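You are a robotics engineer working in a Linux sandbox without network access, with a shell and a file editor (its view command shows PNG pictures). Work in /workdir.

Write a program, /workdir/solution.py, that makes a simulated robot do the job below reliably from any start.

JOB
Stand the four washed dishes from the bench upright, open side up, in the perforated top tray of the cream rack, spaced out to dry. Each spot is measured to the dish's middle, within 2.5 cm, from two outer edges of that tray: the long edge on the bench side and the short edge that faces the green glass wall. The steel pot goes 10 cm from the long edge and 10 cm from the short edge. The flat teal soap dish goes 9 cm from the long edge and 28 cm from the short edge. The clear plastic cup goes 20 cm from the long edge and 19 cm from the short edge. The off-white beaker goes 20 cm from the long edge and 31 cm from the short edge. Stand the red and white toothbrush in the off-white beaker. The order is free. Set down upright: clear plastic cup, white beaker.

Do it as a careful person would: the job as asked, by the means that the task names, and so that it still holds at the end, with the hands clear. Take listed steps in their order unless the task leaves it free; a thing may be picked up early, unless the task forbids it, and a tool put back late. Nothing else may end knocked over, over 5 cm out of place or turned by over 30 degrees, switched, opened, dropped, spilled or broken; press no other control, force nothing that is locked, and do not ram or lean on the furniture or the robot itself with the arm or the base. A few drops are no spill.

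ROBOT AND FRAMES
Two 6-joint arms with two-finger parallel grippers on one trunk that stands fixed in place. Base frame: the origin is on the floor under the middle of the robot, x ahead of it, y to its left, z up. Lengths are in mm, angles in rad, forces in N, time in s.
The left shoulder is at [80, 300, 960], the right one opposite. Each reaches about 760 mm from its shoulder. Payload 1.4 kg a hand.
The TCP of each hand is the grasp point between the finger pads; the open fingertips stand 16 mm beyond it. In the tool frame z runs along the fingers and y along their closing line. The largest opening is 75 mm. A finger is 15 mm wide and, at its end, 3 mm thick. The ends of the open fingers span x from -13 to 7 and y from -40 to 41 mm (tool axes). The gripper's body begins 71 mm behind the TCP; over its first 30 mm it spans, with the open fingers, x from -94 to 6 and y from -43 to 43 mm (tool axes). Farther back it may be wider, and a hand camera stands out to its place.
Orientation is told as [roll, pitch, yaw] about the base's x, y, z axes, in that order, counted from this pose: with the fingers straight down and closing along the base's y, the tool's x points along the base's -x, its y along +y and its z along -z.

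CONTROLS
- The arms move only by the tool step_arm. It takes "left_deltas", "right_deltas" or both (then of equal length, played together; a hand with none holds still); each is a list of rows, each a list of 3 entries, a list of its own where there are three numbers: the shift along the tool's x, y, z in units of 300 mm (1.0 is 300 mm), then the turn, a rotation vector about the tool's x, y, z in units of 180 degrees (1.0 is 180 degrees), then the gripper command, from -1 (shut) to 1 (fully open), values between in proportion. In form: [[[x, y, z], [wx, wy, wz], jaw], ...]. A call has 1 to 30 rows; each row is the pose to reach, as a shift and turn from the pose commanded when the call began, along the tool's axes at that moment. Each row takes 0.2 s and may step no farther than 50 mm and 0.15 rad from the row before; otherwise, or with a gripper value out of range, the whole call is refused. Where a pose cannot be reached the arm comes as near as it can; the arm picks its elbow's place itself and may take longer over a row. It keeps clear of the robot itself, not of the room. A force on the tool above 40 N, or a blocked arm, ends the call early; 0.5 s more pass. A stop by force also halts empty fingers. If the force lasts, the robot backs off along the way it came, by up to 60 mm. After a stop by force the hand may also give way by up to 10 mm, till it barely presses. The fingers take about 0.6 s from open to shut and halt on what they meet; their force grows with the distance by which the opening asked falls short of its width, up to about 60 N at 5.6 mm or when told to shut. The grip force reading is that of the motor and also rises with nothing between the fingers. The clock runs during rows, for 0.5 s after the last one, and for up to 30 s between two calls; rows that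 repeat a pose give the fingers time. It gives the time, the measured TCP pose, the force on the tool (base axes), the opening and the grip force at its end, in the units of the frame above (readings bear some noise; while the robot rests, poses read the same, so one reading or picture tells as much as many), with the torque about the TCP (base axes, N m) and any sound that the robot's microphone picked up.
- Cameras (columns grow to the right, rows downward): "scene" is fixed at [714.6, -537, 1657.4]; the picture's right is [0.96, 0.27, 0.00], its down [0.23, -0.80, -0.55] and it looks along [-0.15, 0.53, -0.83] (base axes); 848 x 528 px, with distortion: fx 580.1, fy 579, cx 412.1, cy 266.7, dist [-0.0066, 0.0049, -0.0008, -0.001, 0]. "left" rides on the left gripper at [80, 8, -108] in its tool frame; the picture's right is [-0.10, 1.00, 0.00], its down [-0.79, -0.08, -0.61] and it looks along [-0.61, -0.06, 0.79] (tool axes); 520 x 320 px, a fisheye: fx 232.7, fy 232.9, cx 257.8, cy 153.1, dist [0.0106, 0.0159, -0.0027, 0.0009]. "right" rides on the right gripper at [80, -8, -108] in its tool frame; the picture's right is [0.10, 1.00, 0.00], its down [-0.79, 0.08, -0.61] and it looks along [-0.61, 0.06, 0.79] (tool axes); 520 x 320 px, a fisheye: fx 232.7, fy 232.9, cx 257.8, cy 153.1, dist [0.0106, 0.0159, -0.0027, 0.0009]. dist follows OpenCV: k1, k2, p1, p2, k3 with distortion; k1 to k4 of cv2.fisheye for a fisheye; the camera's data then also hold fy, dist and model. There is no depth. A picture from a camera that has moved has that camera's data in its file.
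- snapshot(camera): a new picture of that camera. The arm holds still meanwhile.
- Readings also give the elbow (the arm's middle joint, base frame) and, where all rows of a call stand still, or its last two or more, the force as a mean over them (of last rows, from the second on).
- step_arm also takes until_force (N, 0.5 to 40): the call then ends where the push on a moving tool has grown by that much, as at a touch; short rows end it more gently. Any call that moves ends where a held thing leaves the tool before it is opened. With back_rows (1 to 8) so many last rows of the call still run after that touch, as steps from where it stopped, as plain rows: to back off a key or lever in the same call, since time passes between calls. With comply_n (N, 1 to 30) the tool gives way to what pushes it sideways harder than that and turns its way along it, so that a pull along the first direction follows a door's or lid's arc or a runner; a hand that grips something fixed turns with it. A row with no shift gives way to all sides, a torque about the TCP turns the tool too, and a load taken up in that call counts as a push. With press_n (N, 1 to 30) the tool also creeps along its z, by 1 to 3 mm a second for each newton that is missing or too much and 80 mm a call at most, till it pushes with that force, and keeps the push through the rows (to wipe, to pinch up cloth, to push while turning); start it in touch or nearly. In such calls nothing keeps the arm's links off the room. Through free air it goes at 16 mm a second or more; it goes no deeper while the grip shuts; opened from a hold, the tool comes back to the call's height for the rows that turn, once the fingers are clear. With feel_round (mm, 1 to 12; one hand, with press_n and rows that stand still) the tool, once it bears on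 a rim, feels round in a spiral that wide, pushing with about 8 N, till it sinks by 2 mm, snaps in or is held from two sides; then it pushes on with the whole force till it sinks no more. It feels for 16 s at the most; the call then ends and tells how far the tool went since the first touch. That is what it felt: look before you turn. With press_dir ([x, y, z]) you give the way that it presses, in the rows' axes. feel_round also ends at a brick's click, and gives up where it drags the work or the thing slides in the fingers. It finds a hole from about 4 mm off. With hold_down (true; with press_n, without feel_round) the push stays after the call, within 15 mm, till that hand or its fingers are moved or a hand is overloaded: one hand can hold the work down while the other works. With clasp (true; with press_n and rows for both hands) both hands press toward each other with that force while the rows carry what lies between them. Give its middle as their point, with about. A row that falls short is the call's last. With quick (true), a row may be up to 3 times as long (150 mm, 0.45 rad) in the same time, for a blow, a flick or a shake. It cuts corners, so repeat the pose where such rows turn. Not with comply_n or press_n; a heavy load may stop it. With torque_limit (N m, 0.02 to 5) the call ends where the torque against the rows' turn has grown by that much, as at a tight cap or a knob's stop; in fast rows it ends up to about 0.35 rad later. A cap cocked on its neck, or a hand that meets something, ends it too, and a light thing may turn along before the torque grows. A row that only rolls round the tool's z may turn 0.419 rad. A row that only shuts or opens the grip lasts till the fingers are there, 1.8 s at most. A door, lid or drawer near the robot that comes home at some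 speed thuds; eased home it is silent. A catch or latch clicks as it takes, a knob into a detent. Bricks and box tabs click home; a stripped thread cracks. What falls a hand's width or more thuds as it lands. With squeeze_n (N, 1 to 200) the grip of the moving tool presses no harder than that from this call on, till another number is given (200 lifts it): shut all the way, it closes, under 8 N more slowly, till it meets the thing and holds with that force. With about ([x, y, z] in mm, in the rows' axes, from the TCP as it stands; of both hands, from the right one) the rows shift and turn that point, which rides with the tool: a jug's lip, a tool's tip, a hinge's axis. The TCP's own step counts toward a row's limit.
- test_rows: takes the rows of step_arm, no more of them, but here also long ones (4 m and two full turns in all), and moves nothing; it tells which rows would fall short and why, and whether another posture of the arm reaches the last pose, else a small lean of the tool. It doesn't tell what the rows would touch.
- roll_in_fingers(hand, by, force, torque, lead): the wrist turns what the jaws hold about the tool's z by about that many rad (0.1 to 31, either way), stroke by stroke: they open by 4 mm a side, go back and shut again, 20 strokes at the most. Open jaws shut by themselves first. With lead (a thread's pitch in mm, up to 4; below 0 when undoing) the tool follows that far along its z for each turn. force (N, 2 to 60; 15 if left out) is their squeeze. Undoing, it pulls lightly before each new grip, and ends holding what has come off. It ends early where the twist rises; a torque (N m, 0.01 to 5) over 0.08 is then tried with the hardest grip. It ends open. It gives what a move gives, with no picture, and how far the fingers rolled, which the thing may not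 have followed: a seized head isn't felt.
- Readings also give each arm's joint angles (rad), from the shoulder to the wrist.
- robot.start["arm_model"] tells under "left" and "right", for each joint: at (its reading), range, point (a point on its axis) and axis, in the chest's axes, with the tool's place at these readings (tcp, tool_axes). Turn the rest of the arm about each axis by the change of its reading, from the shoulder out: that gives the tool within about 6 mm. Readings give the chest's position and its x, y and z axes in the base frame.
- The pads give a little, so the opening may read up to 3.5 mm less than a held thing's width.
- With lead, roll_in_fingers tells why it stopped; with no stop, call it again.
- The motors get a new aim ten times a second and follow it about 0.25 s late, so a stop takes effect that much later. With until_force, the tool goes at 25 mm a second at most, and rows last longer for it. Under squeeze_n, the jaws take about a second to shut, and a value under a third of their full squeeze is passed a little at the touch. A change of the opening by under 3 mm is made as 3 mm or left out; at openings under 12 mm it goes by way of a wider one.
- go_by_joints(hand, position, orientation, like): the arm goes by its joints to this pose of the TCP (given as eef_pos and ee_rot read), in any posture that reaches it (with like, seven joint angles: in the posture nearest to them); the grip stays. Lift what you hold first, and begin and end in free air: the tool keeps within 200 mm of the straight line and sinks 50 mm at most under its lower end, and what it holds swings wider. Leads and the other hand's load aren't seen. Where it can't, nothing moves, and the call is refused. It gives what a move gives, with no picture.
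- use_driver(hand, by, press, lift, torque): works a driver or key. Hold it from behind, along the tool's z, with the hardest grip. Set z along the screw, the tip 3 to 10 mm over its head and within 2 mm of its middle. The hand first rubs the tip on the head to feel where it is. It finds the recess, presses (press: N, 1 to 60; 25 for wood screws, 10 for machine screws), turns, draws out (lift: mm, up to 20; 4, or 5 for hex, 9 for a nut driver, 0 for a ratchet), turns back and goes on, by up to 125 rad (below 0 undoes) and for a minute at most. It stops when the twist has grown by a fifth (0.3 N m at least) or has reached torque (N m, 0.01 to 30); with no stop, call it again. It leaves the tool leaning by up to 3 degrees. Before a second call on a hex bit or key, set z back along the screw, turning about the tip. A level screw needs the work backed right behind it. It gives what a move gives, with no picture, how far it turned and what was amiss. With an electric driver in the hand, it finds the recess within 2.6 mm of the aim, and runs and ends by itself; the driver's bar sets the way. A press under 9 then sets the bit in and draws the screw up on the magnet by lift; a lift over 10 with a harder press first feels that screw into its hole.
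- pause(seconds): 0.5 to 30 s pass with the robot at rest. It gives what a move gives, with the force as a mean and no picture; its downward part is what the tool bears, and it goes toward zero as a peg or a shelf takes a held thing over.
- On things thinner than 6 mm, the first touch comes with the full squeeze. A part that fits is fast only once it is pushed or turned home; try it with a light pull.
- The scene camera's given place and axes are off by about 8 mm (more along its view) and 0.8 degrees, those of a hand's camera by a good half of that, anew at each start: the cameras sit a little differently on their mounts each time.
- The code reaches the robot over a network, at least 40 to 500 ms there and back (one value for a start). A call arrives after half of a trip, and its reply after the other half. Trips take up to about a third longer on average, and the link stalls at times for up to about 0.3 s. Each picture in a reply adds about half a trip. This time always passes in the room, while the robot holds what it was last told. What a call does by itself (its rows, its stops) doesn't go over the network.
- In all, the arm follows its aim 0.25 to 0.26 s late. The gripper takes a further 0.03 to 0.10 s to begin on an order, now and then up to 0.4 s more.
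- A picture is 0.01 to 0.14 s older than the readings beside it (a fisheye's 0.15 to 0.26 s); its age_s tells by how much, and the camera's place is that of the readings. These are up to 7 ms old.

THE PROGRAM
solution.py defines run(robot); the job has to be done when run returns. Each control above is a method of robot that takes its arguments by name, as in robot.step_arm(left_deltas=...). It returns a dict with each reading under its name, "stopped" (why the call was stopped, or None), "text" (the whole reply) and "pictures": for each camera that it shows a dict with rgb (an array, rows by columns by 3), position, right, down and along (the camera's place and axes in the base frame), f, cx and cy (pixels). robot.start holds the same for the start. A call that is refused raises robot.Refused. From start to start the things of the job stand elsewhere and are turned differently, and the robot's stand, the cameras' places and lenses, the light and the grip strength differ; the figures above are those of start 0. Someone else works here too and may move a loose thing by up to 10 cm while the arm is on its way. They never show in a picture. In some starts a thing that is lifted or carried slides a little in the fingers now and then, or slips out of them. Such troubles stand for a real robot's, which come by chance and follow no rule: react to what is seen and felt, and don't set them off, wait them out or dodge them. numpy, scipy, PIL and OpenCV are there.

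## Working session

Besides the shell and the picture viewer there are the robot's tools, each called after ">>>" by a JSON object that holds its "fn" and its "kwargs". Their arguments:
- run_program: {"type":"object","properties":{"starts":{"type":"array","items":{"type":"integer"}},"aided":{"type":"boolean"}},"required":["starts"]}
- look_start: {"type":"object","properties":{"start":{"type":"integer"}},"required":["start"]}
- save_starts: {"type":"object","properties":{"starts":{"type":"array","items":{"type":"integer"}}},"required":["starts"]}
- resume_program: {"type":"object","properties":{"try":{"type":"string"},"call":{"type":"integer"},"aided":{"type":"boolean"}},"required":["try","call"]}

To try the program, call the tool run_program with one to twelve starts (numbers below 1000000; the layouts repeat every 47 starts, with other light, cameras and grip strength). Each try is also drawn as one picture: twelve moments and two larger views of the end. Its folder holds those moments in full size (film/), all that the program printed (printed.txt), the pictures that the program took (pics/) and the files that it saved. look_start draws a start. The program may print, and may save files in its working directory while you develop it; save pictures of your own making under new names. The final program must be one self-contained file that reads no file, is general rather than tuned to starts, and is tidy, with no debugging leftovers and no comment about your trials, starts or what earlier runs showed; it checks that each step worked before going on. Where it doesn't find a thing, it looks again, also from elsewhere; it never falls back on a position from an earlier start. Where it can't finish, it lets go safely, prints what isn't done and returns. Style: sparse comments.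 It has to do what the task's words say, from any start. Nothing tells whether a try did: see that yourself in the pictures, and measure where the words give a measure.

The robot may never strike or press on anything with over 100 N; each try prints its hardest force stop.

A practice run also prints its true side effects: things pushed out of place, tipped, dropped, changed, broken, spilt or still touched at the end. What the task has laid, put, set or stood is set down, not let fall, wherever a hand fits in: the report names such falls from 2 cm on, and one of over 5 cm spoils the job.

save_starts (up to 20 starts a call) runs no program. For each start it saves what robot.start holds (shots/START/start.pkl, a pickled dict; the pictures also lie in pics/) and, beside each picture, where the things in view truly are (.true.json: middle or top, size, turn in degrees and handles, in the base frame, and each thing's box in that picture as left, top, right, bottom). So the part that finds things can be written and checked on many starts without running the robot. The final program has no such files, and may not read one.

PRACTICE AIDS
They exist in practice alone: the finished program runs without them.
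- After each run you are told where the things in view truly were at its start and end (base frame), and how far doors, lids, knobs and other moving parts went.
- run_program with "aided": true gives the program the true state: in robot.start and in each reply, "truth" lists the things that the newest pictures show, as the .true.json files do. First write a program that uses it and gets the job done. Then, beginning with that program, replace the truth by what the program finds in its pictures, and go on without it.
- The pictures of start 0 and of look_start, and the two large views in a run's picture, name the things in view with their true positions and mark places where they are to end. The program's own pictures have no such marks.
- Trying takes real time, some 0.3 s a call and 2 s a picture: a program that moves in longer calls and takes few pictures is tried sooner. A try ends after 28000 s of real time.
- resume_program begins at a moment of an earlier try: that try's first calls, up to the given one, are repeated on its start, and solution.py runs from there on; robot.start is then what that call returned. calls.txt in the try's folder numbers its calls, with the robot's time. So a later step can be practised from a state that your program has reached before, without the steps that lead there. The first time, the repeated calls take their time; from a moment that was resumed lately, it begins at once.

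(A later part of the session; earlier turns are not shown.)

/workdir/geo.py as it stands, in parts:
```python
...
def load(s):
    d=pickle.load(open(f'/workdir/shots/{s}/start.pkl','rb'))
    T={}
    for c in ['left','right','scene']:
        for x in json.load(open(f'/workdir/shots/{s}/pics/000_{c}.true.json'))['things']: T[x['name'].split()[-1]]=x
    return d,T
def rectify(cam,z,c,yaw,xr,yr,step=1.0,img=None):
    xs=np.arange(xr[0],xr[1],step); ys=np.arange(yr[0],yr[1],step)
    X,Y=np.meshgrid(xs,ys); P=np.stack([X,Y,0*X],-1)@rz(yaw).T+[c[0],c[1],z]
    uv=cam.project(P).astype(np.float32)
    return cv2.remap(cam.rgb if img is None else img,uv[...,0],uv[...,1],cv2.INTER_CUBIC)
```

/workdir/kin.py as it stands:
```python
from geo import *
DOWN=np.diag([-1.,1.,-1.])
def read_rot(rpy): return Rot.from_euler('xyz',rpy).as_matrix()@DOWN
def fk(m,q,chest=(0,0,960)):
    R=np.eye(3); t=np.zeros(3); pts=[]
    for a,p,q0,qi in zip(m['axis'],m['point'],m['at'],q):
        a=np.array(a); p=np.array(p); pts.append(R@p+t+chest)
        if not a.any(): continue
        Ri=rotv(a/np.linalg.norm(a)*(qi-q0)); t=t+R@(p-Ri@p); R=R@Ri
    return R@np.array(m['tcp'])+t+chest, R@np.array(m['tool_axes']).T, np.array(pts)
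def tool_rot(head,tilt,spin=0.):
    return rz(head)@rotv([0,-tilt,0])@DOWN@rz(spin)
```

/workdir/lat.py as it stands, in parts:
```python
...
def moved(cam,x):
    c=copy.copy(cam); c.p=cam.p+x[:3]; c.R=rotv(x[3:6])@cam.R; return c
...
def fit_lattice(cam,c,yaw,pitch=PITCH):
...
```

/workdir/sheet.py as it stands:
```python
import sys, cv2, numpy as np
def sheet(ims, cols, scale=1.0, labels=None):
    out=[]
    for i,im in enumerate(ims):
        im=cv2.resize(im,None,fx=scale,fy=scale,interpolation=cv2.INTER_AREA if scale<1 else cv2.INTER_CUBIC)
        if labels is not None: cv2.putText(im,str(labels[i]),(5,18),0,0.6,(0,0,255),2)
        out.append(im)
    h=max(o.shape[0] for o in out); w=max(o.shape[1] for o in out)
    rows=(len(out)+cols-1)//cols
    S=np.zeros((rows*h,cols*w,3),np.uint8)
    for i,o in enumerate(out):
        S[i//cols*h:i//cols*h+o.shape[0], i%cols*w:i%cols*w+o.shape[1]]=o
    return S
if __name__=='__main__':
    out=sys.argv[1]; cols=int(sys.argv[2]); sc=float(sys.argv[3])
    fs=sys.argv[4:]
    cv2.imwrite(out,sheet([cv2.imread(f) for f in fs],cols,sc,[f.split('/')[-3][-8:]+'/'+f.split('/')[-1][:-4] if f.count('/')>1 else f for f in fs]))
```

View /workdir/v/a.png

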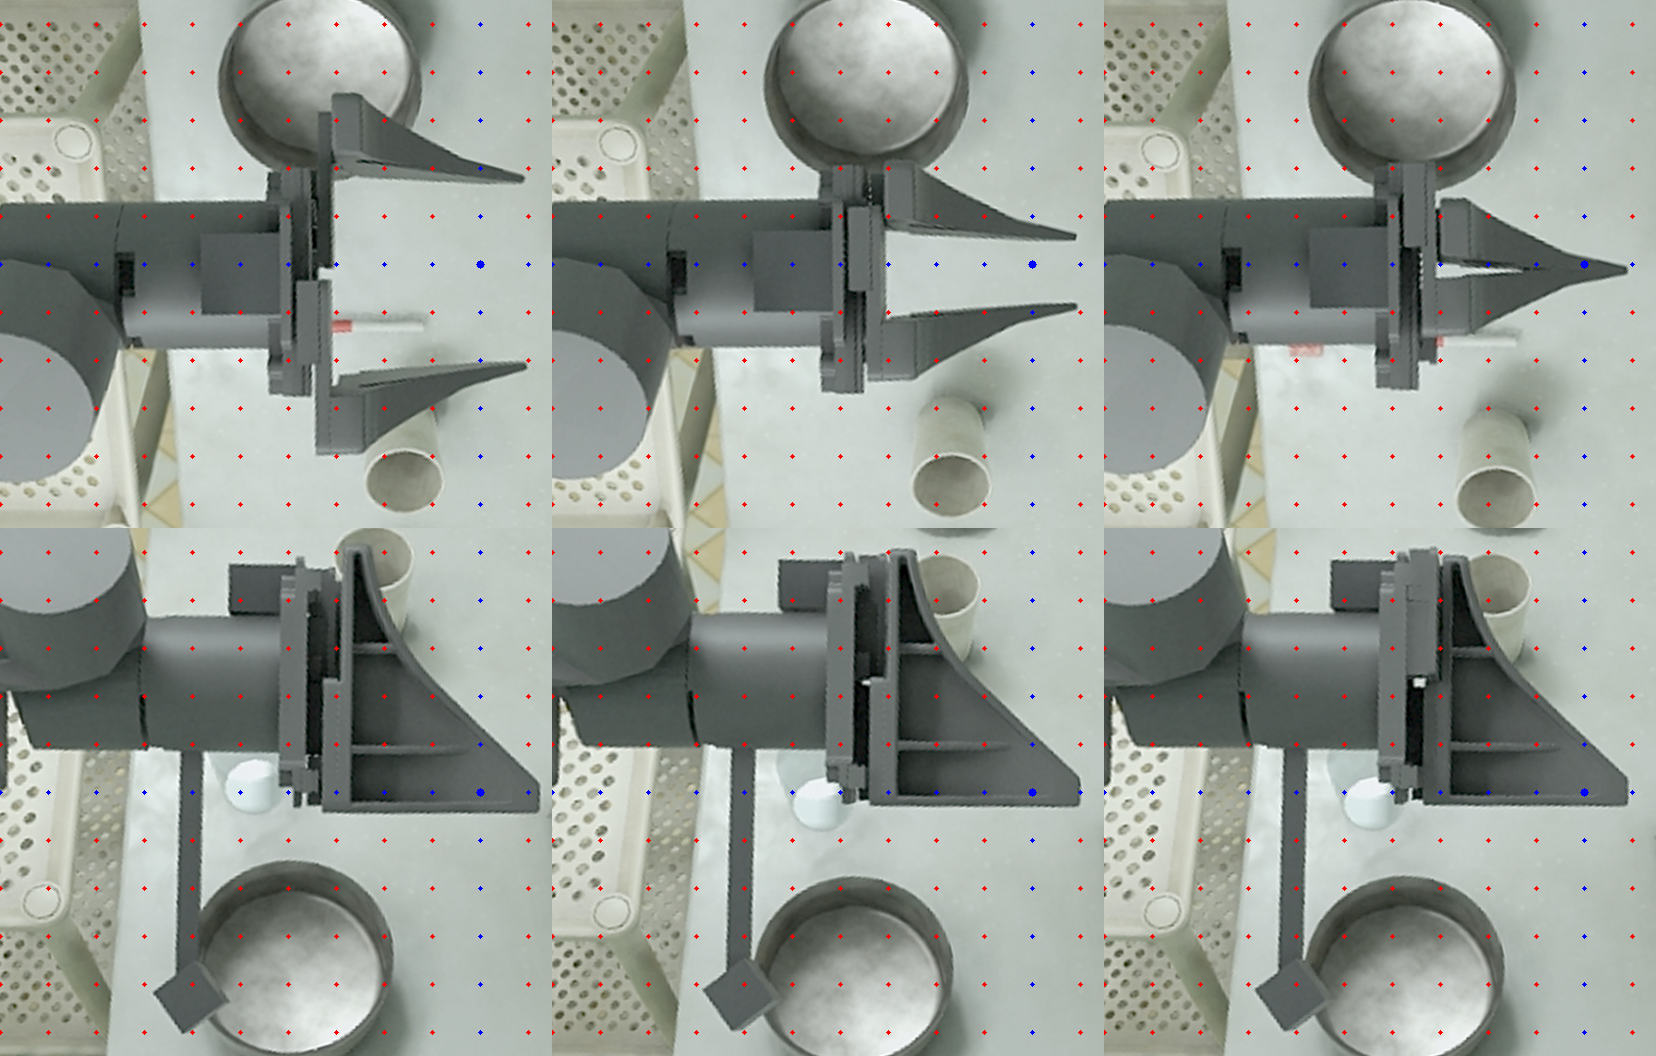

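View /workdir/v/b.png

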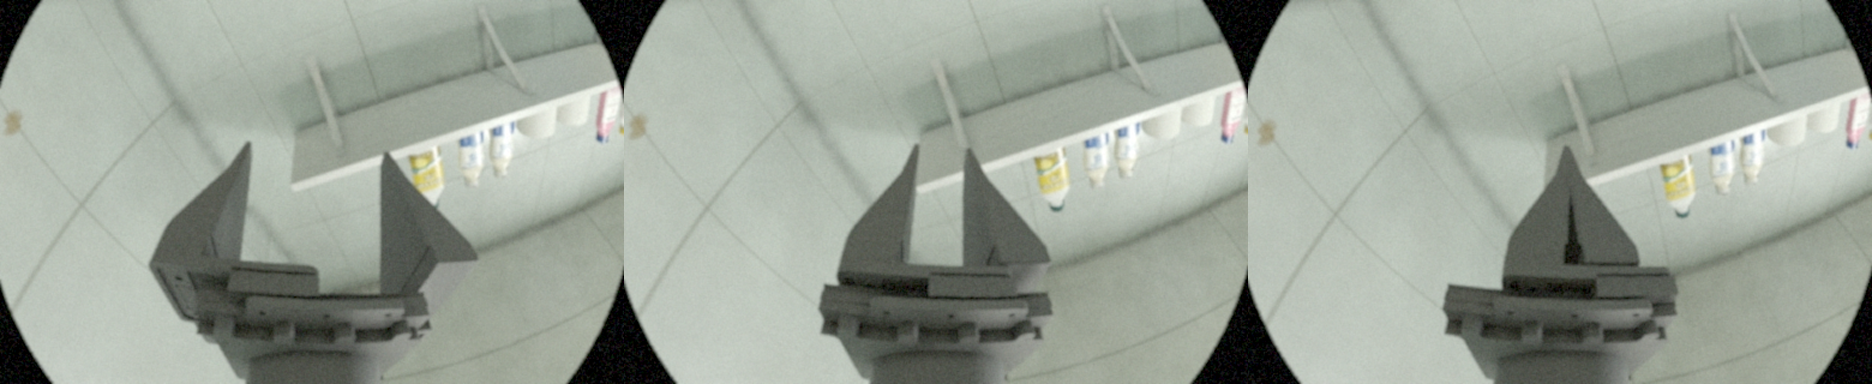

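```bash
cd /workdir
cat > an4.py <<'E'
from lat import *
from sheet import sheet
cams=[]
for s in range(47):
    d,T=load(s); cam=Cam(d['pictures']['scene']); c=T['tray']['top']; yaw=np.radians(T['tray']['yaw']+90)
    x,n,e=fit_lattice(cam,c,yaw); cams.append((moved(cam,x),c,yaw,T))
pickle.dump(cams,open('cams.pkl','wb'))
ims=[]
for z in [800,855,860,865]:
    a=np.median([rectify(cam,z,c,yaw,(60,200),(100,220),1/3.) for cam,c,yaw,T in cams],0).astype(np.uint8)[...,::-1].copy()
    for x in range(60,200,10):
        for y in range(100,220,10): cv2.circle(a,((x-60)*3,(y-100)*3),2 if x%50 or y%50 else 4,(0,0,255),-1)
    ims.append(a)
for z in [880,890,900,910]:
    a=np.median([rectify(cam,z,(0,0),0,(-150,270),(150,510),1.) for cam,c,yaw,T in cams],0).astype(np.uint8)[...,::-1].copy()
    for x in range(-150,270,50):
        for y in range(150,510,50): cv2.circle(a,((x+150),(y-150)),2 if x else 4,(0,0,255),-1)
    ims.append(a)
cv2.imwrite('v/a.png',sheet(ims,4,labels=[800,855,860,865,880,890,900,910]))
E
python3 an4.py
```

```text
(no output)
```

View /workdir/v/a.png

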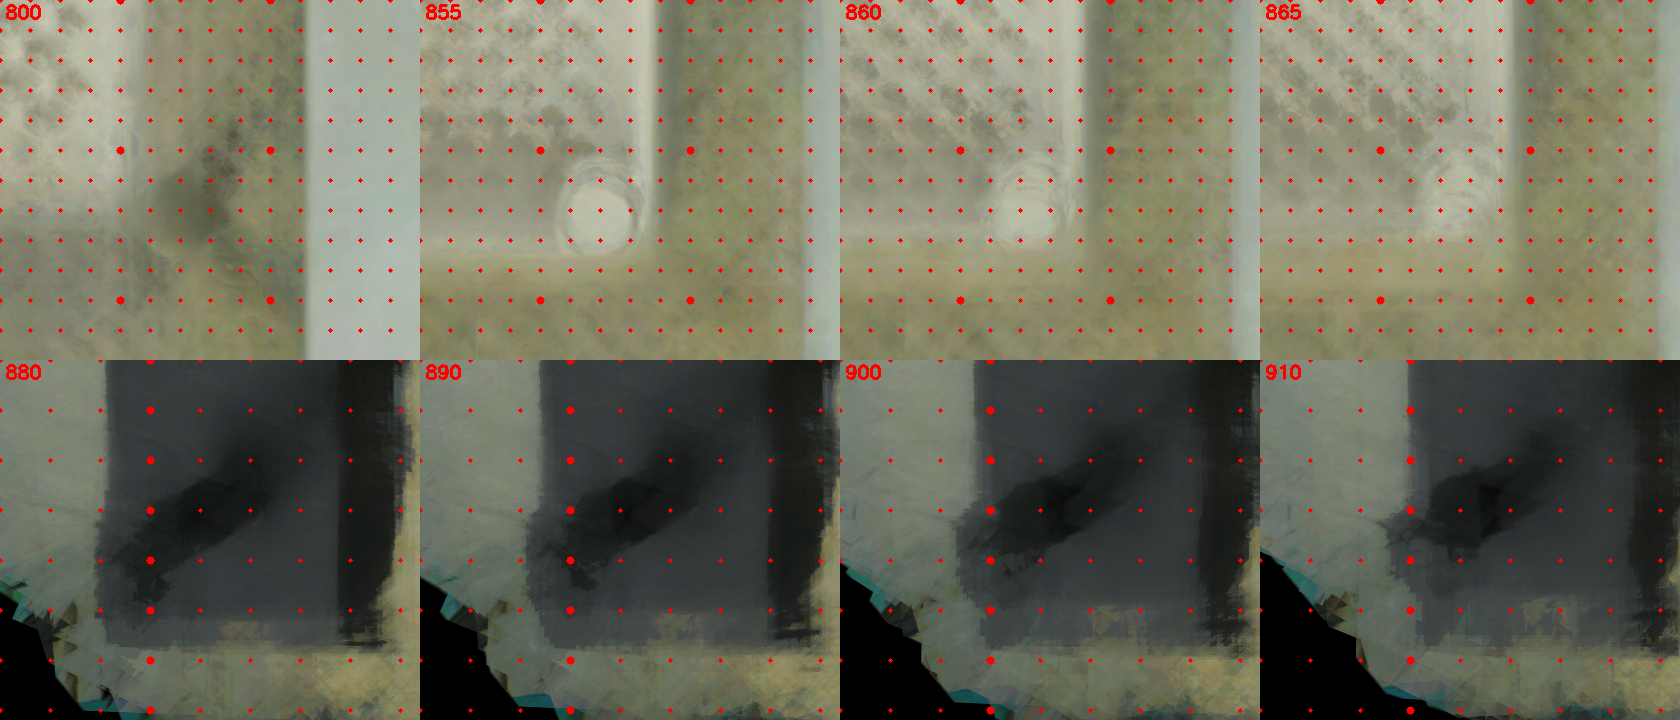

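```bash
cd /workdir
cat > an5.py <<'E'
from lat import *
from sheet import sheet
cams=pickle.load(open('cams.pkl','rb'))
def sharp(z,c=None,xr=None,yr=None):
    A=[]
    for cam,cc,yaw,T in cams:
        g=np.log(cam.rgb.mean(-1).astype(np.float32)+10)
        A.append(rectify(cam,z,cc if c is None else c,yaw if c is None else 0,xr,yr,.5,g))
    m=np.median([a-a.mean() for a in A],0); m=cv2.GaussianBlur(m,(0,0),1); return (np.gradient(m)[0]**2+np.gradient(m)[1]**2).mean()*1e5,m
print([(z,round(sharp(z,None,(100,136),(155,192))[0],1)) for z in range(844,862,2)])
print([(z,round(sharp(z,(0,0),(170,230),(-200,-100))[0],1), 170+.5*np.abs(np.diff(sharp(z,(0,0),(170,230),(-200,-100))[1].mean(0))).argmax()) for z in range(855,900,5)])
ims=[]
a=np.median([rectify(cam,852,c,yaw,(60,200),(100,220),1/3.) for cam,c,yaw,T in cams],0).astype(np.uint8)[...,::-1].copy()
for x in range(60,200,10):
    for y in range(100,220,10): cv2.circle(a,((x-60)*3,(y-100)*3),1 if x%50 or y%50 else 3,(0,0,255),-1)
ims.append(a)
for name,z,r in [('dish',817,(70,60)),('dish',804,(70,60)),('toothbrush',806,(100,86))]:
    a=np.median([rectify(cam,z,T[name]['centre'],yaw,(-r[0],r[0]),(-r[1],r[1]),r[0]/210) for cam,c,yaw,T in cams],0).astype(np.uint8)[...,::-1].copy()
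    for x in range(-r[0],r[0],10):
        for y in range(-80,81,10): cv2.circle(a,(int((x+r[0])*210/r[0]),int((y+r[1])*210/r[0])),1 if x%50 or y%50 else 3,(255,0,0),-1)
    ims.append(a)
def crop(f,x,y,w=70,h=60): return cv2.resize(cv2.imread(f'runs/004_start0/pics/{f}.png')[y:y+h*2,x:x+w*2][::-1,::-1],(420,360),interpolation=cv2.INTER_CUBIC)
ims+= [crop('032_left',200,20),crop('052_right',160,0,84,72),crop('056_right',200,0),crop('029_left',175,5)]
cv2.imwrite('v/a.png',sheet(ims,4))
E
python3 an5.py
```

```text
[(844, np.float32(32.4)), (846, np.float32(31.7)), (848, np.float32(32.6)), (850, np.float32(38.0)), (852, np.float32(29.0)), (854, np.float32(15.5)), (856, np.float32(11.6)), (858, np.float32(9.5)), (860, np.float32(7.7))]
[(855, np.float32(29.4), np.float64(226.0)), (860, np.float32(6.4), np.float64(228.5)), (865, np.float32(28.9), np.float64(171.5)), (870, np.float32(37.0), np.float64(176.5)), (875, np.float32(31.1), np.float64(181.0)), (880, np.float32(26.5), np.float64(186.0)), (885, np.float32(23.8), np.float64(191.0)), (890, np.float32(21.5), np.float64(195.5)), (895, np.float32(19.9), np.float64(205.0))]
```

View /workdir/v/a.png

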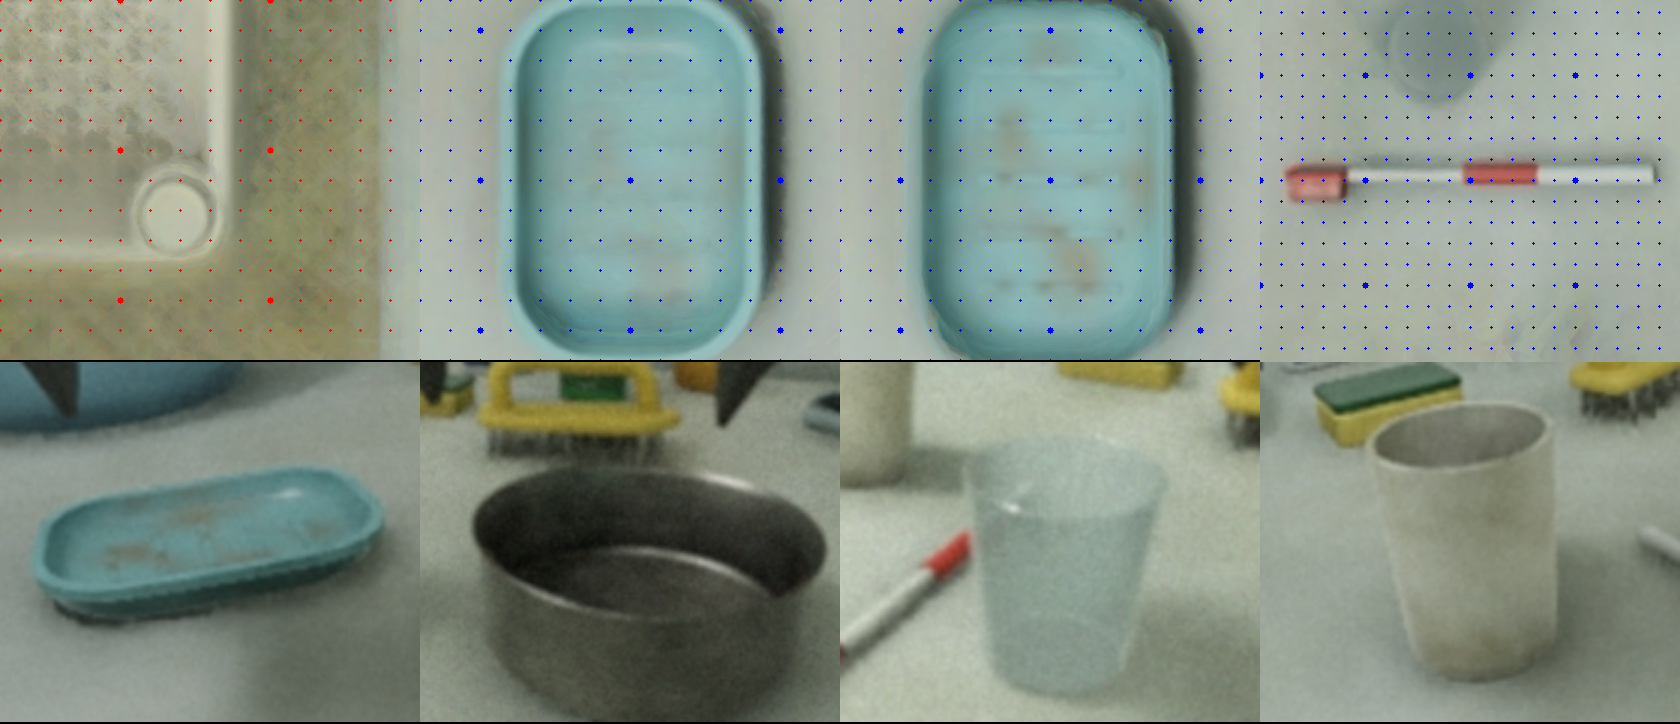

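```bash
cd /workdir; mkdir -p src
cat > src/a_geometry.py <<'E'
"""Stand the washed dishes in the rack's top tray and the toothbrush in the beaker.

The holes in the tray serve as a calibration target for the cameras and both arms. The things are found
by fitting their outlines to the pictures, and each grasp is chosen so that the hand is clear both where
it takes the thing and where it sets it down. Lengths are in mm; poses are 4x4 matrices in the base frame.
"""
import copy
import itertools

import cv2
import numpy as np
from scipy import ndimage
from scipy.optimize import least_squares, minimize
from scipy.spatial.transform import Rotation

X, Y, Z = range(3)
BENCH_Z, TRAY_Z, RIM_Z = 800.0, 820.0, 851.0
TRAY_HALF = np.array([133.0, 190.0])
BENCH_EDGE = 162.0
HOLE_PITCH = 10.5
HOLES = np.array([(i, j) for i in range(-9, 10) for j in range(-14, 15) if (i + j) % 2 == 0])


# ---------------------------------------------------------------- poses

def shift(*xyz):
    offset = np.stack(np.broadcast_arrays(*xyz), -1) if len(xyz) == 3 else np.asarray(xyz[0], float)
    pose = np.tile(np.eye(4), offset.shape[:-1] + (1, 1))
    pose[..., :3, 3] = offset
    return pose


def turn(axis, angle):
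    angle = np.asarray(angle, float)
    i, j = (axis + 1) % 3, (axis + 2) % 3
    pose = np.tile(np.eye(4), angle.shape + (1, 1))
    pose[..., i, i] = pose[..., j, j] = np.cos(angle)
    pose[..., j, i] = np.sin(angle)
    pose[..., i, j] = -np.sin(angle)
    return pose


def twist(vector):
    """The pose of a shift (first three entries) and a rotation vector (last three)."""
    pose = shift(vector[..., :3])
    pose[..., :3, :3] = Rotation.from_rotvec(vector[..., 3:]).as_matrix()
    return pose


def untwist(pose):
    return np.concatenate([pose[..., :3, 3], Rotation.from_matrix(pose[..., :3, :3]).as_rotvec()], -1)


def inverse(pose):
    back = np.tile(np.eye(4), pose.shape[:-2] + (1, 1))
    back[..., :3, :3] = np.swapaxes(pose[..., :3, :3], -1, -2)
    back[..., :3, 3] = -(back[..., :3, :3] @ pose[..., :3, 3:])[..., 0]
    return back


def apply(pose, points):
    return points @ np.swapaxes(pose[..., :3, :3], -1, -2) + pose[..., None, :3, 3]


def origin(pose):
    return pose[..., :3, 3]


def heading(pose):
    return np.arctan2(pose[..., 1, 0], pose[..., 0, 0])


def norm(vectors):
    return np.sqrt((vectors * vectors).sum(-1))


def grid(*axes):
    return np.stack(np.meshgrid(*axes, indexing="ij"), -1).reshape(-1, len(axes)).astype(float)


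# ---------------------------------------------------------------- arm model

UPPER_ARM, FOREARM, FOREARM_BEND = 264.0, np.hypot(245, 60), np.arctan2(60, 245)
FINGERS_DOWN = np.diag([-1.0, 1.0, -1.0, 1.0])
WRIST_TO_TOOL = turn(Y, np.pi / 2) @ shift(44, 0, 166.3)
JOINT_LOW = np.array([-2.3, -1.45, 0.42, -1.46, -1.44, -1.98])
JOINT_HIGH = np.array([2.3, 1.95, 2.95, 1.46, 1.44, 1.98])
OPEN = 75.0
TIP = 16.5


def link_frames(side, q):
    """Shoulder, elbow, forearm's end, wrist and tool for joints (swing, shoulder, elbow, pitch, yaw, roll)."""
    shoulder = shift(60, 300 * side, 960) @ turn(Z, q[..., 0]) @ shift(20, 0, 0) @ turn(Y, q[..., 1])
    elbow = shoulder @ shift(0, 0, UPPER_ARM) @ turn(Y, q[..., 2] - np.pi / 2)
    end = elbow @ shift(245, 0, 60) @ turn(Y, q[..., 3])
    wrist = end @ shift(74, 0, 0) @ turn(Z, q[..., 4]) @ turn(X, q[..., 5])
    return shoulder, elbow, end, wrist, wrist @ WRIST_TO_TOOL


def forward(side, q):
    return link_frames(side, q)[-1]


def solve_joints(side, tool):
    """Joints for a tool pose; out of reach the elbow comes out straight, which is past its limit."""
    wrist = tool @ inverse(WRIST_TO_TOOL)
    x, y, z = np.moveaxis(origin(wrist) - [60, 300 * side, 960], -1, 0)
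    swing = np.arctan2(y, x)
    axes = turn(Z, -swing) @ wrist
    pitch = np.arctan2(-axes[..., 2, 0], axes[..., 0, 0])
    out, up = np.hypot(x, y) - 20 - 74 * np.cos(pitch), z + 74 * np.sin(pitch)
    bend = np.arccos(np.clip((out ** 2 + up ** 2 - UPPER_ARM ** 2 - FOREARM ** 2) / (2 * UPPER_ARM * FOREARM), -1, 1))
    shoulder = np.arctan2(out, up) - np.arctan2(FOREARM * np.sin(bend), UPPER_ARM + FOREARM * np.cos(bend))
    elbow = bend + FOREARM_BEND
    return np.stack([swing, shoulder, elbow, pitch - shoulder - elbow + np.pi / 2,
                     np.arcsin(np.clip(axes[..., 1, 0], -1, 1)), np.arctan2(-axes[..., 1, 2], axes[..., 1, 1])], -1)


def finger_balls():
    """Balls (x, y, z, radius) that fill one wedge-shaped finger, y counted from its pad."""
    balls = []
    for z in (15, 12, 8, 3, -3, -10, -18, -27, -37, -48):
        radius = np.interp(z, [-50, -10, TIP], [13.5, 3.0, 1.5])
        pad = np.interp(z, [-55, -10], [3, 0])
        back = np.interp(z, [-48, -42, TIP], [-94, -63, -5])
        count = int((5 - back) / max(2.2 * radius, 5)) + 1
        balls += [(x, pad + radius, z, radius) for x in np.linspace(5 - radius, back + radius, count)]
    return np.array(balls)


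FINGER = finger_balls()
PALM = np.array([(x, y, -74, 14) for x in (-81, -56, -32, -8) for y in (-32, 0, 32)]
                + [(-44, 0, -102, 30), (-44, 0, -135, 30), (-44, 0, -166, 34), (-82, 0, -95, 18)], float)


def hand_balls(side, gap, camera=True):
    finger = FINGER + [0, gap / 2, 0, 0]
    stalk = [(x, 5 * side, -122, 7) for x in (0, 16, 32, 48, 64)] + [(84, 8 * side, -121, 17)]
    return np.vstack([finger, finger * [1, -1, 1, 1], PALM] + ([stalk] if camera else []))


LINK_BALLS = [np.array(balls, float) for balls in (
    [(0, 0, z, 42) for z in (0, 55, 110, 165, 220, 264)],
    [(x, 0, min(x, 60), 38) for x in (45, 95, 145, 195)],
    [(0, 0, 0, 42), (74, 0, 55, 42)])]


def placed(pose, balls):
    radii = np.broadcast_to(balls[:, 3:], pose.shape[:-2] + (len(balls), 1))
    return np.concatenate([apply(pose, balls[:, :3]), radii], -1)


def arm_balls(side, q, gap, camera=True):
    frames = link_frames(side, q)
    parts = [placed(frame, balls) for frame, balls in zip(frames, LINK_BALLS)]
    return np.concatenate(parts + [placed(frames[-1], hand_balls(side, gap, camera))], -2)


E
cat > src/b_camera.py <<'E'
# ---------------------------------------------------------------- pictures

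class View:
    """A picture with its camera. Channels: log brightness, warmth and greenness."""

    def __init__(self, picture):
        self.pose = shift(picture["position"])
        axes = np.array([picture["right"], picture["down"], picture["along"]], float).T
        self.pose[:3, :3] = Rotation.from_matrix(axes).as_matrix()
        self.focal = np.array([picture["f"], picture.get("fy", picture["f"])])
        self.centre = np.array([picture["cx"], picture["cy"]])
        self.dist = np.array(picture["dist"], float)
        self.fisheye = picture["model"] == "fisheye"
        red, green, blue = np.moveaxis(np.log(picture["rgb"].astype(np.float32) + 12), -1, 0)
        self.channels = np.dstack([(red + green + blue) / 3, red - blue, green - (red + blue) / 2])
        self.clear = np.zeros(red.shape, np.uint8)
        self.clear[2:-2, 2:-2] = 1
        if self.fisheye:
            rows, columns = np.indices(red.shape)
            self.clear[np.hypot(columns - self.centre[0], rows - self.centre[1]) > 1.08 * self.focal[0]] = 0

    def at(self, pose):
        view = copy.copy(self)
        view.pose = pose
        return view

    def project(self, points):
        local = (points - origin(self.pose)) @ self.pose[:3, :3]
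        x, y, z = np.moveaxis(local, -1, 0)
        if self.fisheye:
            off_axis = np.hypot(x, y) + 1e-9
            angle = np.minimum(np.arctan2(off_axis, z), 1.6)
            scale = angle * np.polyval([*self.dist[::-1], 1], angle * angle) / off_axis
            return np.stack([x * scale, y * scale], -1) * self.focal + self.centre
        k1, k2, p1, p2, k3 = self.dist
        x, y = (np.clip(value / np.maximum(z, 1), -1.5, 1.5) for value in (x, y))
        r2 = x * x + y * y
        scale = np.polyval([k3, k2, k1, 1], r2)
        return np.stack([x * scale + 2 * p1 * x * y + p2 * (r2 + 2 * x * x),
                         y * scale + 2 * p2 * x * y + p1 * (r2 + 2 * y * y)], -1) * self.focal + self.centre

    def sample(self, image, pixels):
        flat = pixels.reshape(-1, pixels.shape[-2], 2).astype(np.float32)
        values = cv2.remap(image, flat, None, cv2.INTER_LINEAR)
        return values.reshape(pixels.shape[:-1] + image.shape[2:])

    def sees(self, points):
        return self.sample(self.clear, self.project(points)) > 0

    def hide(self, balls, margin=2.0):
        """Leave out the part of the picture that these balls cover."""
        self.clear = self.clear.copy()
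        local = apply(inverse(self.pose), balls[:, :3])
        size = self.focal[0] * (1.25 * balls[:, 3] + margin) / (norm(local) if self.fisheye else local[:, Z])
        for pixel, radius, depth in zip(self.project(balls[:, :3]), size, local[:, Z]):
            if depth > 20:
                cv2.circle(self.clear, tuple(np.round(pixel).astype(int).tolist()), int(radius + 1), 0, -1)
        return self


# ---------------------------------------------------------------- the tray as a calibration target

def dark_spots(view, tray, reach):
    """Centres, in the plane of the tray's floor, of the round dark spots within reach of its middle."""
    steps = np.arange(-reach, reach + 1.0)
    pixels = view.project(apply(tray, grid(steps, steps, [0]))).reshape(len(steps), len(steps), 2)
    plane = view.sample(view.channels[..., 0] - 0.3 * view.channels[..., 1], pixels)
    fine = cv2.GaussianBlur(plane, (0, 0), 2.3)
    depth = cv2.GaussianBlur(plane, (0, 0), 5) - fine
    xx, yy, xy = (cv2.Sobel(fine, -1, *order) for order in ((0, 2), (2, 0), (1, 1)))
    is_round = np.hypot(xx - yy, 2 * xy) < 0.55 * (xx + yy)
    peaks = (depth == ndimage.maximum_filter(depth, 9)) & (depth > 0.015) & is_round
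    i, j = np.nonzero((peaks & (view.sample(view.clear, pixels) > 0))[1:-1, 1:-1]) + np.ones((2, 1), int)

    def vertex(before, after):
        return (before - after) / (2 * (before + after - 2 * depth[i, j]) - 1e-9)

    return np.stack([steps[i] + vertex(depth[i - 1, j], depth[i + 1, j]),
                     steps[j] + vertex(depth[i, j - 1], depth[i, j + 1]), 0 * i], -1)


def nearest_holes(spots):
    diagonal = np.round(spots[:, :2] @ [[1, 1], [1, -1]] / (2 * HOLE_PITCH))
    holes = diagonal @ [[1, 1], [1, -1]]
    return holes, norm(spots[:, :2] - holes * HOLE_PITCH)


def on_floor(holes):
    return np.c_[holes * HOLE_PITCH, np.zeros(len(holes))]


def register(view, tray):
    """The camera's pose in the tray's frame and the number of holes that speak for it, or None."""
    spots = dark_spots(view, tray, 235)
    if len(spots) < 40:
        return None
    apart = norm(spots[:, None] - spots)
    in_lattice = (abs(apart - 1.41 * HOLE_PITCH) < 2.8).sum(1) >= 4
    seed = np.argmax((apart[:, in_lattice] < 45).sum(1) * in_lattice - 0.04 * norm(spots))
    given = view.at(inverse(tray) @ view.pose)
    pixels, rays = given.project(spots), spots - origin(given.pose)
    start = shift(on_floor(nearest_holes(spots)[0])[seed] - spots[seed]) @ given.pose
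    rays = rays @ start[:3, :3]

    def pairs(change):
        pose = start @ twist(change)
        down = rays @ pose[:3, :3].T
        return nearest_holes(origin(pose) - down * (pose[Z, 3] / down[:, Z:]))

    spread = np.array([8, 8, 12, 0.015, 0.015, 0.015]) * (4 if view.fisheye else 1)
    change = np.zeros(6)
    for radius in (25, 35, 50, 70, 100, 150, 500, 500):
        holes, miss = pairs(change)
        used = (apart[seed] < radius) & (miss < (4 if radius < 60 else 2.5))
        if used.sum() < 4:
            return None
        change = least_squares(
            lambda c: np.r_[2 * (view.at(start @ twist(c)).project(on_floor(holes[used])) - pixels[used]).ravel(),
                            c / spread], change, loss="soft_l1", x_scale=spread).x
    holes, miss = pairs(change)
    found = {tuple(hole) for hole in holes[miss < 2].astype(int)}

    def support(step):
        """The lattice repeats, so its outermost rows have to tell which hole is which."""
        pose = shift(*step * HOLE_PITCH, 0) @ start @ twist(change)
        floor = on_floor(HOLES)
        at_rim = floor + (origin(pose) - floor) * (RIM_Z - TRAY_Z) / pose[Z, 3]
        visible = view.at(pose).sees(floor) & (abs(at_rim[:, :2]) < TRAY_HALF - 8).all(1)
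        hit = np.array([tuple(hole) in found for hole in HOLES - step])
        return hit.sum() - 0.6 * (visible & ~hit).sum(), pose

    steps = [np.array(step) for step in itertools.product(range(-5, 6), repeat=2) if sum(step) % 2 == 0]
    votes, pose = max(map(support, steps), key=lambda result: result[0])
    return (pose, votes) if votes > 60 else None


def find_tray(view):
    """The tray's pose: its x points across the long edge to the bench, its y away from the green wall."""
    area = shift(430, 0, TRAY_Z)
    spots = dark_spots(view, area, 430)[:, :2]
    links = spots[:, None] - spots
    neighbours = abs(norm(links) - 1.41 * HOLE_PITCH) < 1.3
    inner = neighbours.sum(1) >= 4
    if inner.sum() < 20:
        return None
    links = links[inner][neighbours[inner]]
    yaw = np.angle(-np.exp(4j * np.arctan2(links[:, 1], links[:, 0])).sum()) / 4
    middle = area @ shift(*np.median(spots[inner], 0), 0)
    fits = []
    for quarter in (-1, 0, 1):
        guess = middle @ turn(Z, yaw + quarter * np.pi / 2)
        fit = register(view, guess) if guess[:2, X] @ origin(guess)[:2] > 0 else None
        if fit:
            fits.append(fit)
    if not fits:
        return None
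    seen = view.pose @ inverse(max(fits, key=lambda fit: fit[1])[0])
    ray = origin(seen) - origin(view.pose)
    return shift(origin(seen) + ray * (TRAY_Z - seen[Z, 3]) / ray[Z]) @ turn(Z, heading(seen))


E
cat > build.py <<'E'
import glob,sys
def source(extra=()):
    return ''.join(open(f).read() for f in sorted(glob.glob('/workdir/src/*.py'))+list(extra))
if __name__=='__main__':
    open('/workdir/lib.py','w').write(source())
    open('/workdir/solution.py','w').write(source(sys.argv[1:]).rstrip()+'\n')
E
python3 build.py; cat > t_tray.py <<'E'
from lib import *
from geo import load
import time,sys
np.set_printoptions(precision=1,suppress=True,linewidth=200)
def q_of(side,j): return np.array([-side*j[0],j[1],j[3],j[4],side*(j[5]-np.pi/2),-side*j[6]])
def scene(d):
    v=View(d['pictures']['scene'])
    for h,side in [('left',1),('right',-1)]: v.hide(arm_balls(side,q_of(side,d[h+'_joint angles']),75),8)
    return v
if __name__=='__main__':
  o=[];t=time.time()
  for s in range(47):
    d,T=load(s); v=scene(d)
    tr=find_tray(v); true=shift(T['tray']['top'])@turn(Z,np.radians(T['tray']['yaw']+90))
    if tr is None: print(s,None); continue
    e=untwist(inverse(true)@tr); r=register(v,tr); c=true@r[0]
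    px=v.at(c).project(np.array([T[k]['centre'] for k in ['pot','beaker']]))
    o.append((s,*e[:2],np.degrees(e[5]),r[1]))
    if s in (0,12,27): cv2.imwrite(f'v/m{s}.png',(d['pictures']['scene']['rgb'][...,::-1]*(.5+.5*v.clear[...,None])).astype(np.uint8))
  o=np.array(o); print(o[:,1:].T, time.time()-t)
E
python3 t_tray.py; python3 sheet.py v/a.png 3 0.6 v/m0.png v/m12.png v/m27.png
```

```text
[[ -0.4   4.2  -9.3   0.7 -13.3   4.    4.1   3.8  -9.7  -1.  -12.9 -16.5 -10.  -14.3  -6.1  -8.1   7.  -12.   -8.7   2.1   4.    4.8  -2.8   8.5   1.9   3.4   1.4   0.4   2.4  12.4   6.7   9.
   -0.3   7.5  -3.8  -8.7   6.2   2.4   8.6   9.9 -16.3 -12.8   8.9   2.3   3.5   5.6   6.1]
 [  5.8   0.9 -19.4   0.2  -3.7   0.2  14.7   0.2   0.5   4.6  10.3   9.5  -1.7 -15.3  12.5  10.5  -5.3   7.5  -2.6   7.2  11.1  -3.1   4.2  17.9   9.2  33.3   2.7  -4.1  -9.3  -8.6  13.5   5.2
  -10.6   4.4  -9.9 -18.9  -6.8   2.1  10.3  13.6   3.   -6.2  -8.6 -14.9 -10.2  -6.3   0.1]
 [ -0.1  -0.1  -0.1  -0.5   0.8  -0.8  -0.4   0.1   0.4  -0.2   0.    0.4   0.3  -0.3  -0.   -0.3  -0.2   0.2   0.6  -0.1  -1.    0.    0.1   0.4   0.2  -1.1  -0.    0.5   0.6   0.3   0.    0.
    0.4   0.7  -0.5   0.1  -0.5   0.   -0.6   0.3   0.1  -0.5   0.2   0.    0.1  -0.1   0.1]
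 [193.8 233.4 211.  264.6 244.8 229.2 273.4 273.4 231.4 230.  273.4 222.  197.  273.4 260.8 262.2 239.  268.6 265.4 270.2 260.6 267.  228.6 247.8 265.4 268.6 237.8 262.4 224.6 252.  259.  218.2
  230.4 275.  275.  273.4 247.  273.4 267.  275.  211.  255.4 251.  217.4 250.4 241.  199.8]] 14.713712930679321
```

View /workdir/v/a.png

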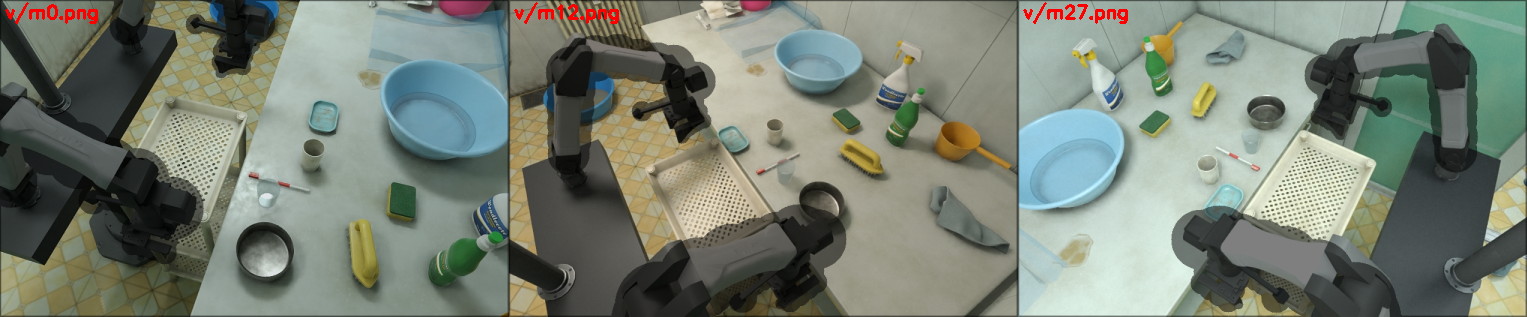

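```bash
cd /workdir; cat > src/c_things.py <<'E'
# ---------------------------------------------------------------- the things

RUN = 4


class Tub:
    """An open vessel. Its plan is a rectangle (half sides: core) grown by a radius; its origin is under its middle."""

    def __init__(self, name, height, top, foot, lip, spot, tint, core=(0, 0)):
        self.name, self.height, self.top, self.foot, self.lip = name, height, top, foot, lip
        self.spot, self.tint, self.core = spot, tint, np.array(core, float)
        self.is_round = not any(core)
        self.flare = np.arctan2(top - foot, height)
        self.anchor = np.array([0, 0, height / 2])
        self.size = top + norm(self.core)
        self.body = np.vstack([self.ring(12, share * self.radius(z), z)[0] for share in (0.3, 0.7)
                               for z in (0.3 * height, 0.75 * height)])
        shell = [self.ring(24, self.radius(z) - 3, z)[0] for z in np.linspace(3, height - 3, 2 + int(height > 30))]
        self.balls = np.c_[np.vstack(shell), np.full(24 * len(shell), 3.0)]

    def radius(self, z):
        return self.foot + (self.top - self.foot) * np.clip(z / self.height, 0, 1)

    def ring(self, count, radius, z):
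        """Points round the vessel and the outward directions there."""
        angle = (np.arange(count) + 0.5) * 2 * np.pi / count
        far = np.stack([np.cos(angle), np.sin(angle)], -1) * (self.core + self.top) * 1.1
        core = np.clip(far, -self.core, self.core)
        outward = (far - core) / norm(far - core)[:, None]
        return np.c_[core + radius * outward, np.full(count, z)], np.c_[outward, np.zeros(count)]

    def outline(self, eye):
        """Runs of points on the edges seen from the eye, and their directions, in the vessel's frame."""
        rim, outward = (part.reshape(-1, RUN, 3) for part in self.ring(64, self.top, self.height))
        foot = self.ring(64, self.foot, 1.0)[0].reshape(-1, RUN, 3)
        facing = ((eye - rim) * (outward - [0, 0, np.tan(self.flare)])).sum((1, 2)) > 0
        along = np.cross([0, 0, 1], outward)
        points = [rim - facing[:, None, None] * self.lip * outward, foot[facing]]
        directions = [along, along[facing]]
        grazing = self.foot + eye[Z] * np.tan(self.flare)
        if self.is_round and norm(eye[:2]) > 1.05 * abs(grazing):
            for sign in (-1, 1):
                angle = np.arctan2(eye[Y], eye[X]) + sign * np.arccos(grazing / norm(eye[:2]))
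                z = np.linspace(0.1, 0.92, 3 * RUN) * self.height
                side = np.stack([self.radius(z) * np.cos(angle), self.radius(z) * np.sin(angle), z], -1)
                points.append(side.reshape(-1, RUN, 3))
                directions.append(np.gradient(side, axis=0).reshape(-1, RUN, 3))
        return np.vstack(points), np.vstack(directions)

    def distance(self, points, hollow=False):
        beside = norm(np.maximum(abs(points[..., :2]) - self.core, 0)) - self.radius(points[..., Z])
        if hollow:
            beside = np.where(points[..., Z] > 3, abs(beside + self.lip / 2) - self.lip / 2, beside)
        above = abs(points[..., Z] - self.height / 2) - self.height / 2
        return np.hypot(np.maximum(beside, 0), np.maximum(above, 0)) + np.minimum(np.maximum(beside, above), 0)


class Brush:
    """The toothbrush lying along x, head at -x; its origin is under its middle."""

    name, is_round, height, size = "toothbrush", False, 10.0, 88.0
    axis_z = 4.7
    anchor = np.array([14.5, 0, axis_z])
    body = grid(np.r_[np.linspace(0, 29, 8), np.linspace(-83, -63, 6)], [0], [axis_z])
    balls = np.c_[grid(np.linspace(-82, 83, 16), [0], [axis_z]), np.full(16, axis_z)]

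    @staticmethod
    def tint(light, warm, green):
        return ramp(warm, 0.2, 0.5) * ramp(-green, 0.1, 0.25)

    def outline(self, eye):
        across = np.array([0, self.axis_z - eye[Z], eye[Y]])
        across /= norm(across)
        points, directions = [], []
        for start, end, radius in ((-56, -32, 3), (-28, -6, 3), (0, 13, 4.7), (17, 30, 4.7), (36, 58, 4.5), (62, 84, 4.5)):
            for sign in (-1, 1):
                points.append(grid(np.linspace(start, end, RUN), [0], [self.axis_z]) + sign * radius * across)
                directions.append(np.tile([1.0, 0, 0], (RUN, 1)))
        for x in (-87, -59, -3, 32, 87):
            points.append([x, 0, self.axis_z] + np.linspace(-2.5, 2.5, RUN)[:, None] * across)
            directions.append(np.tile(across, (RUN, 1)))
        return np.array(points), np.array(directions)

    def distance(self, points, hollow=False):
        return norm(np.maximum(abs(points - [0, 0, self.axis_z]) - [82, 0, 0], 0)) - 6


def ramp(value, low, high):
    return np.clip((value - low) / (high - low), 0, 1)


POT = Tub("steel pot", 52, 67.5, 66, 1, (100, 100), None)
DISH = Tub("soap dish", 17, 30, 24, 5, (90, 280), None, core=(13, 32))
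CUP = Tub("clear cup", 70, 30.5, 22, 1, (200, 190), None)
BEAKER = Tub("beaker", 85, 30.5, 26, 2, (200, 310), None)
BRUSH = Brush()


E
python3 build.py; cat > t_dims.py <<'E'
from t_tray import *
import pickle
KEY={'pot':POT,'dish':DISH,'cup':CUP,'beaker':BEAKER,'toothbrush':BRUSH}
def truth(T,k):
    tyaw=np.radians(T['tray']['yaw']+90); c=T[k]['centre']
    p=shift(c[0],c[1],800)@turn(Z,np.radians(T[k]['yaw']+90) if k in('dish','toothbrush') else 0)
    return p@shift(0,-3,0) if k=='toothbrush' else p
def prep(starts):
    out=[]
    for s in starts:
        d,T=load(s); v=scene(d); true=shift(T['tray']['top'])@turn(Z,np.radians(T['tray']['yaw']+90))
        r=register(v,find_tray(v)); v.pose=true@r[0]; out.append((s,v,true,T))
    return out
if __name__=='__main__':
    D=prep(range(47)); pickle.dump(D,open('/tmp/D.pkl','wb'))
    for k,th in KEY.items():
        rows=[]
        for s,v,tr,T in D:
            P=apply(tr,grid(np.arange(175,450,8),np.arange(-320,400,8),[-20])); P=P[v.sees(P)]
            ref=np.median(v.sample(v.channels,v.project(P)),0)
            b=apply(truth(T,k),th.body); b=b[v.sees(b)]
            if len(b)<5: continue
            c=v.sample(cv2.GaussianBlur(v.channels,(0,0),1.),v.project(b))-ref
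            rows.append(np.percentile(c,[15,50,85],axis=0).T.ravel())
        rows=np.array(rows); np.set_printoptions(precision=2); print(k,'L15 50 85 | warm | green'); print(np.percentile(rows,[0,10,50,90,100],axis=0))
    rows=[]
    for s,v,tr,T in D:
        P=apply(tr,grid(np.arange(175,450,3),np.arange(-320,400,3),[-20])); P=P[v.sees(P)]
        for k,th in KEY.items(): P=P[norm(P-origin(truth(T,k)))>th.size+60]
        c=v.sample(cv2.GaussianBlur(v.channels,(0,0),1.),v.project(P)); rows.append(np.percentile(c-np.median(c,0),[2,15,85,98],axis=0).T.ravel())
    print('bench'); print(np.percentile(rows,[0,10,50,90,100],axis=0))
E
python3 t_dims.py
```

```text
pot L15 50 85 | warm | green
[[-1.44 -0.86 -0.72 -0.01  0.    0.03 -0.03 -0.02  0.01]
 [-1.18 -0.84 -0.65  0.02  0.03  0.04 -0.02 -0.01  0.01]
 [-1.   -0.65 -0.43  0.03  0.05  0.06 -0.01  0.    0.02]
 [-0.8  -0.22  0.1   0.05  0.06  0.08 -0.    0.01  0.03]
 [-0.71 -0.14  0.19  0.08  0.09  0.1   0.    0.02  0.04]]
dish L15 50 85 | warm | green
[[-0.81 -0.52 -0.27 -0.37 -0.31 -0.23  0.03  0.05  0.09]
 [-0.41 -0.17 -0.1  -0.35 -0.29 -0.21  0.04  0.07  0.1 ]
 [-0.19 -0.09 -0.03 -0.32 -0.27 -0.19  0.06  0.09  0.11]
 [-0.12 -0.04  0.03 -0.3  -0.23 -0.15  0.07  0.09  0.13]
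 [-0.08 -0.01  0.06 -0.28 -0.19  0.17  0.1   0.13  0.16]]
cup L15 50 85 | warm | green
[[-0.38 -0.32 -0.22 -0.1  -0.09 -0.07 -0.05 -0.01  0.01]
 [-0.35 -0.26 -0.19 -0.09 -0.07 -0.07 -0.02  0.01  0.02]
 [-0.26 -0.2  -0.12 -0.08 -0.06 -0.05  0.01  0.02  0.03]
 [-0.13 -0.07  0.23 -0.06 -0.05 -0.03  0.02  0.04  0.04]
 [-0.07  0.08  0.33 -0.05 -0.04  0.    0.03  0.04  0.05]]
beaker L15 50 85 | warm | green
[[-1.42 -1.25 -0.76  0.04  0.06  0.09 -0.    0.01  0.01]
 [-1.23 -0.78 -0.43  0.05  0.07  0.11  0.    0.01  0.03]
 [-0.86 -0.44 -0.24  0.08  0.12  0.17  0.02  0.04  0.05]
 [-0.55 -0.19 -0.    0.12  0.17  0.21  0.05  0.06  0.07]
 [-0.34 -0.02  0.03  0.15  0.19  0.23  0.06  0.07  0.07]]
toothbrush L15 50 85 | warm | green
[[-1.16 -0.64 -0.59  0.08  0.12  0.61 -0.39 -0.35 -0.33]
 [-0.92 -0.58 -0.54  0.14  0.52  0.64 -0.36 -0.32 -0.29]
 [-0.55 -0.4  -0.28  0.51  0.62  0.7  -0.33 -0.29 -0.23]
 [-0.32 -0.27 -0.13  0.64  0.7   0.8  -0.31 -0.24 -0.08]
 [-0.29 -0.19 -0.03  0.71  0.77  0.87 -0.29 -0.09  0.01]]
bench
[[-0.78 -0.17  0.02  0.04 -0.03 -0.02  0.01  0.01 -0.05 -0.02  0.    0.01]
 [-0.23 -0.13  0.03  0.06 -0.02 -0.02  0.01  0.02 -0.02 -0.01  0.01  0.01]
 [-0.14 -0.08  0.06  0.12 -0.02 -0.01  0.01  0.02 -0.01 -0.01  0.01  0.02]
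 [-0.07 -0.04  0.13  0.19 -0.01 -0.01  0.02  0.04 -0.01 -0.    0.01  0.03]
 [-0.05 -0.03  0.21  0.28 -0.01 -0.01  0.02  0.18 -0.   -0.    0.02  0.06]]
```

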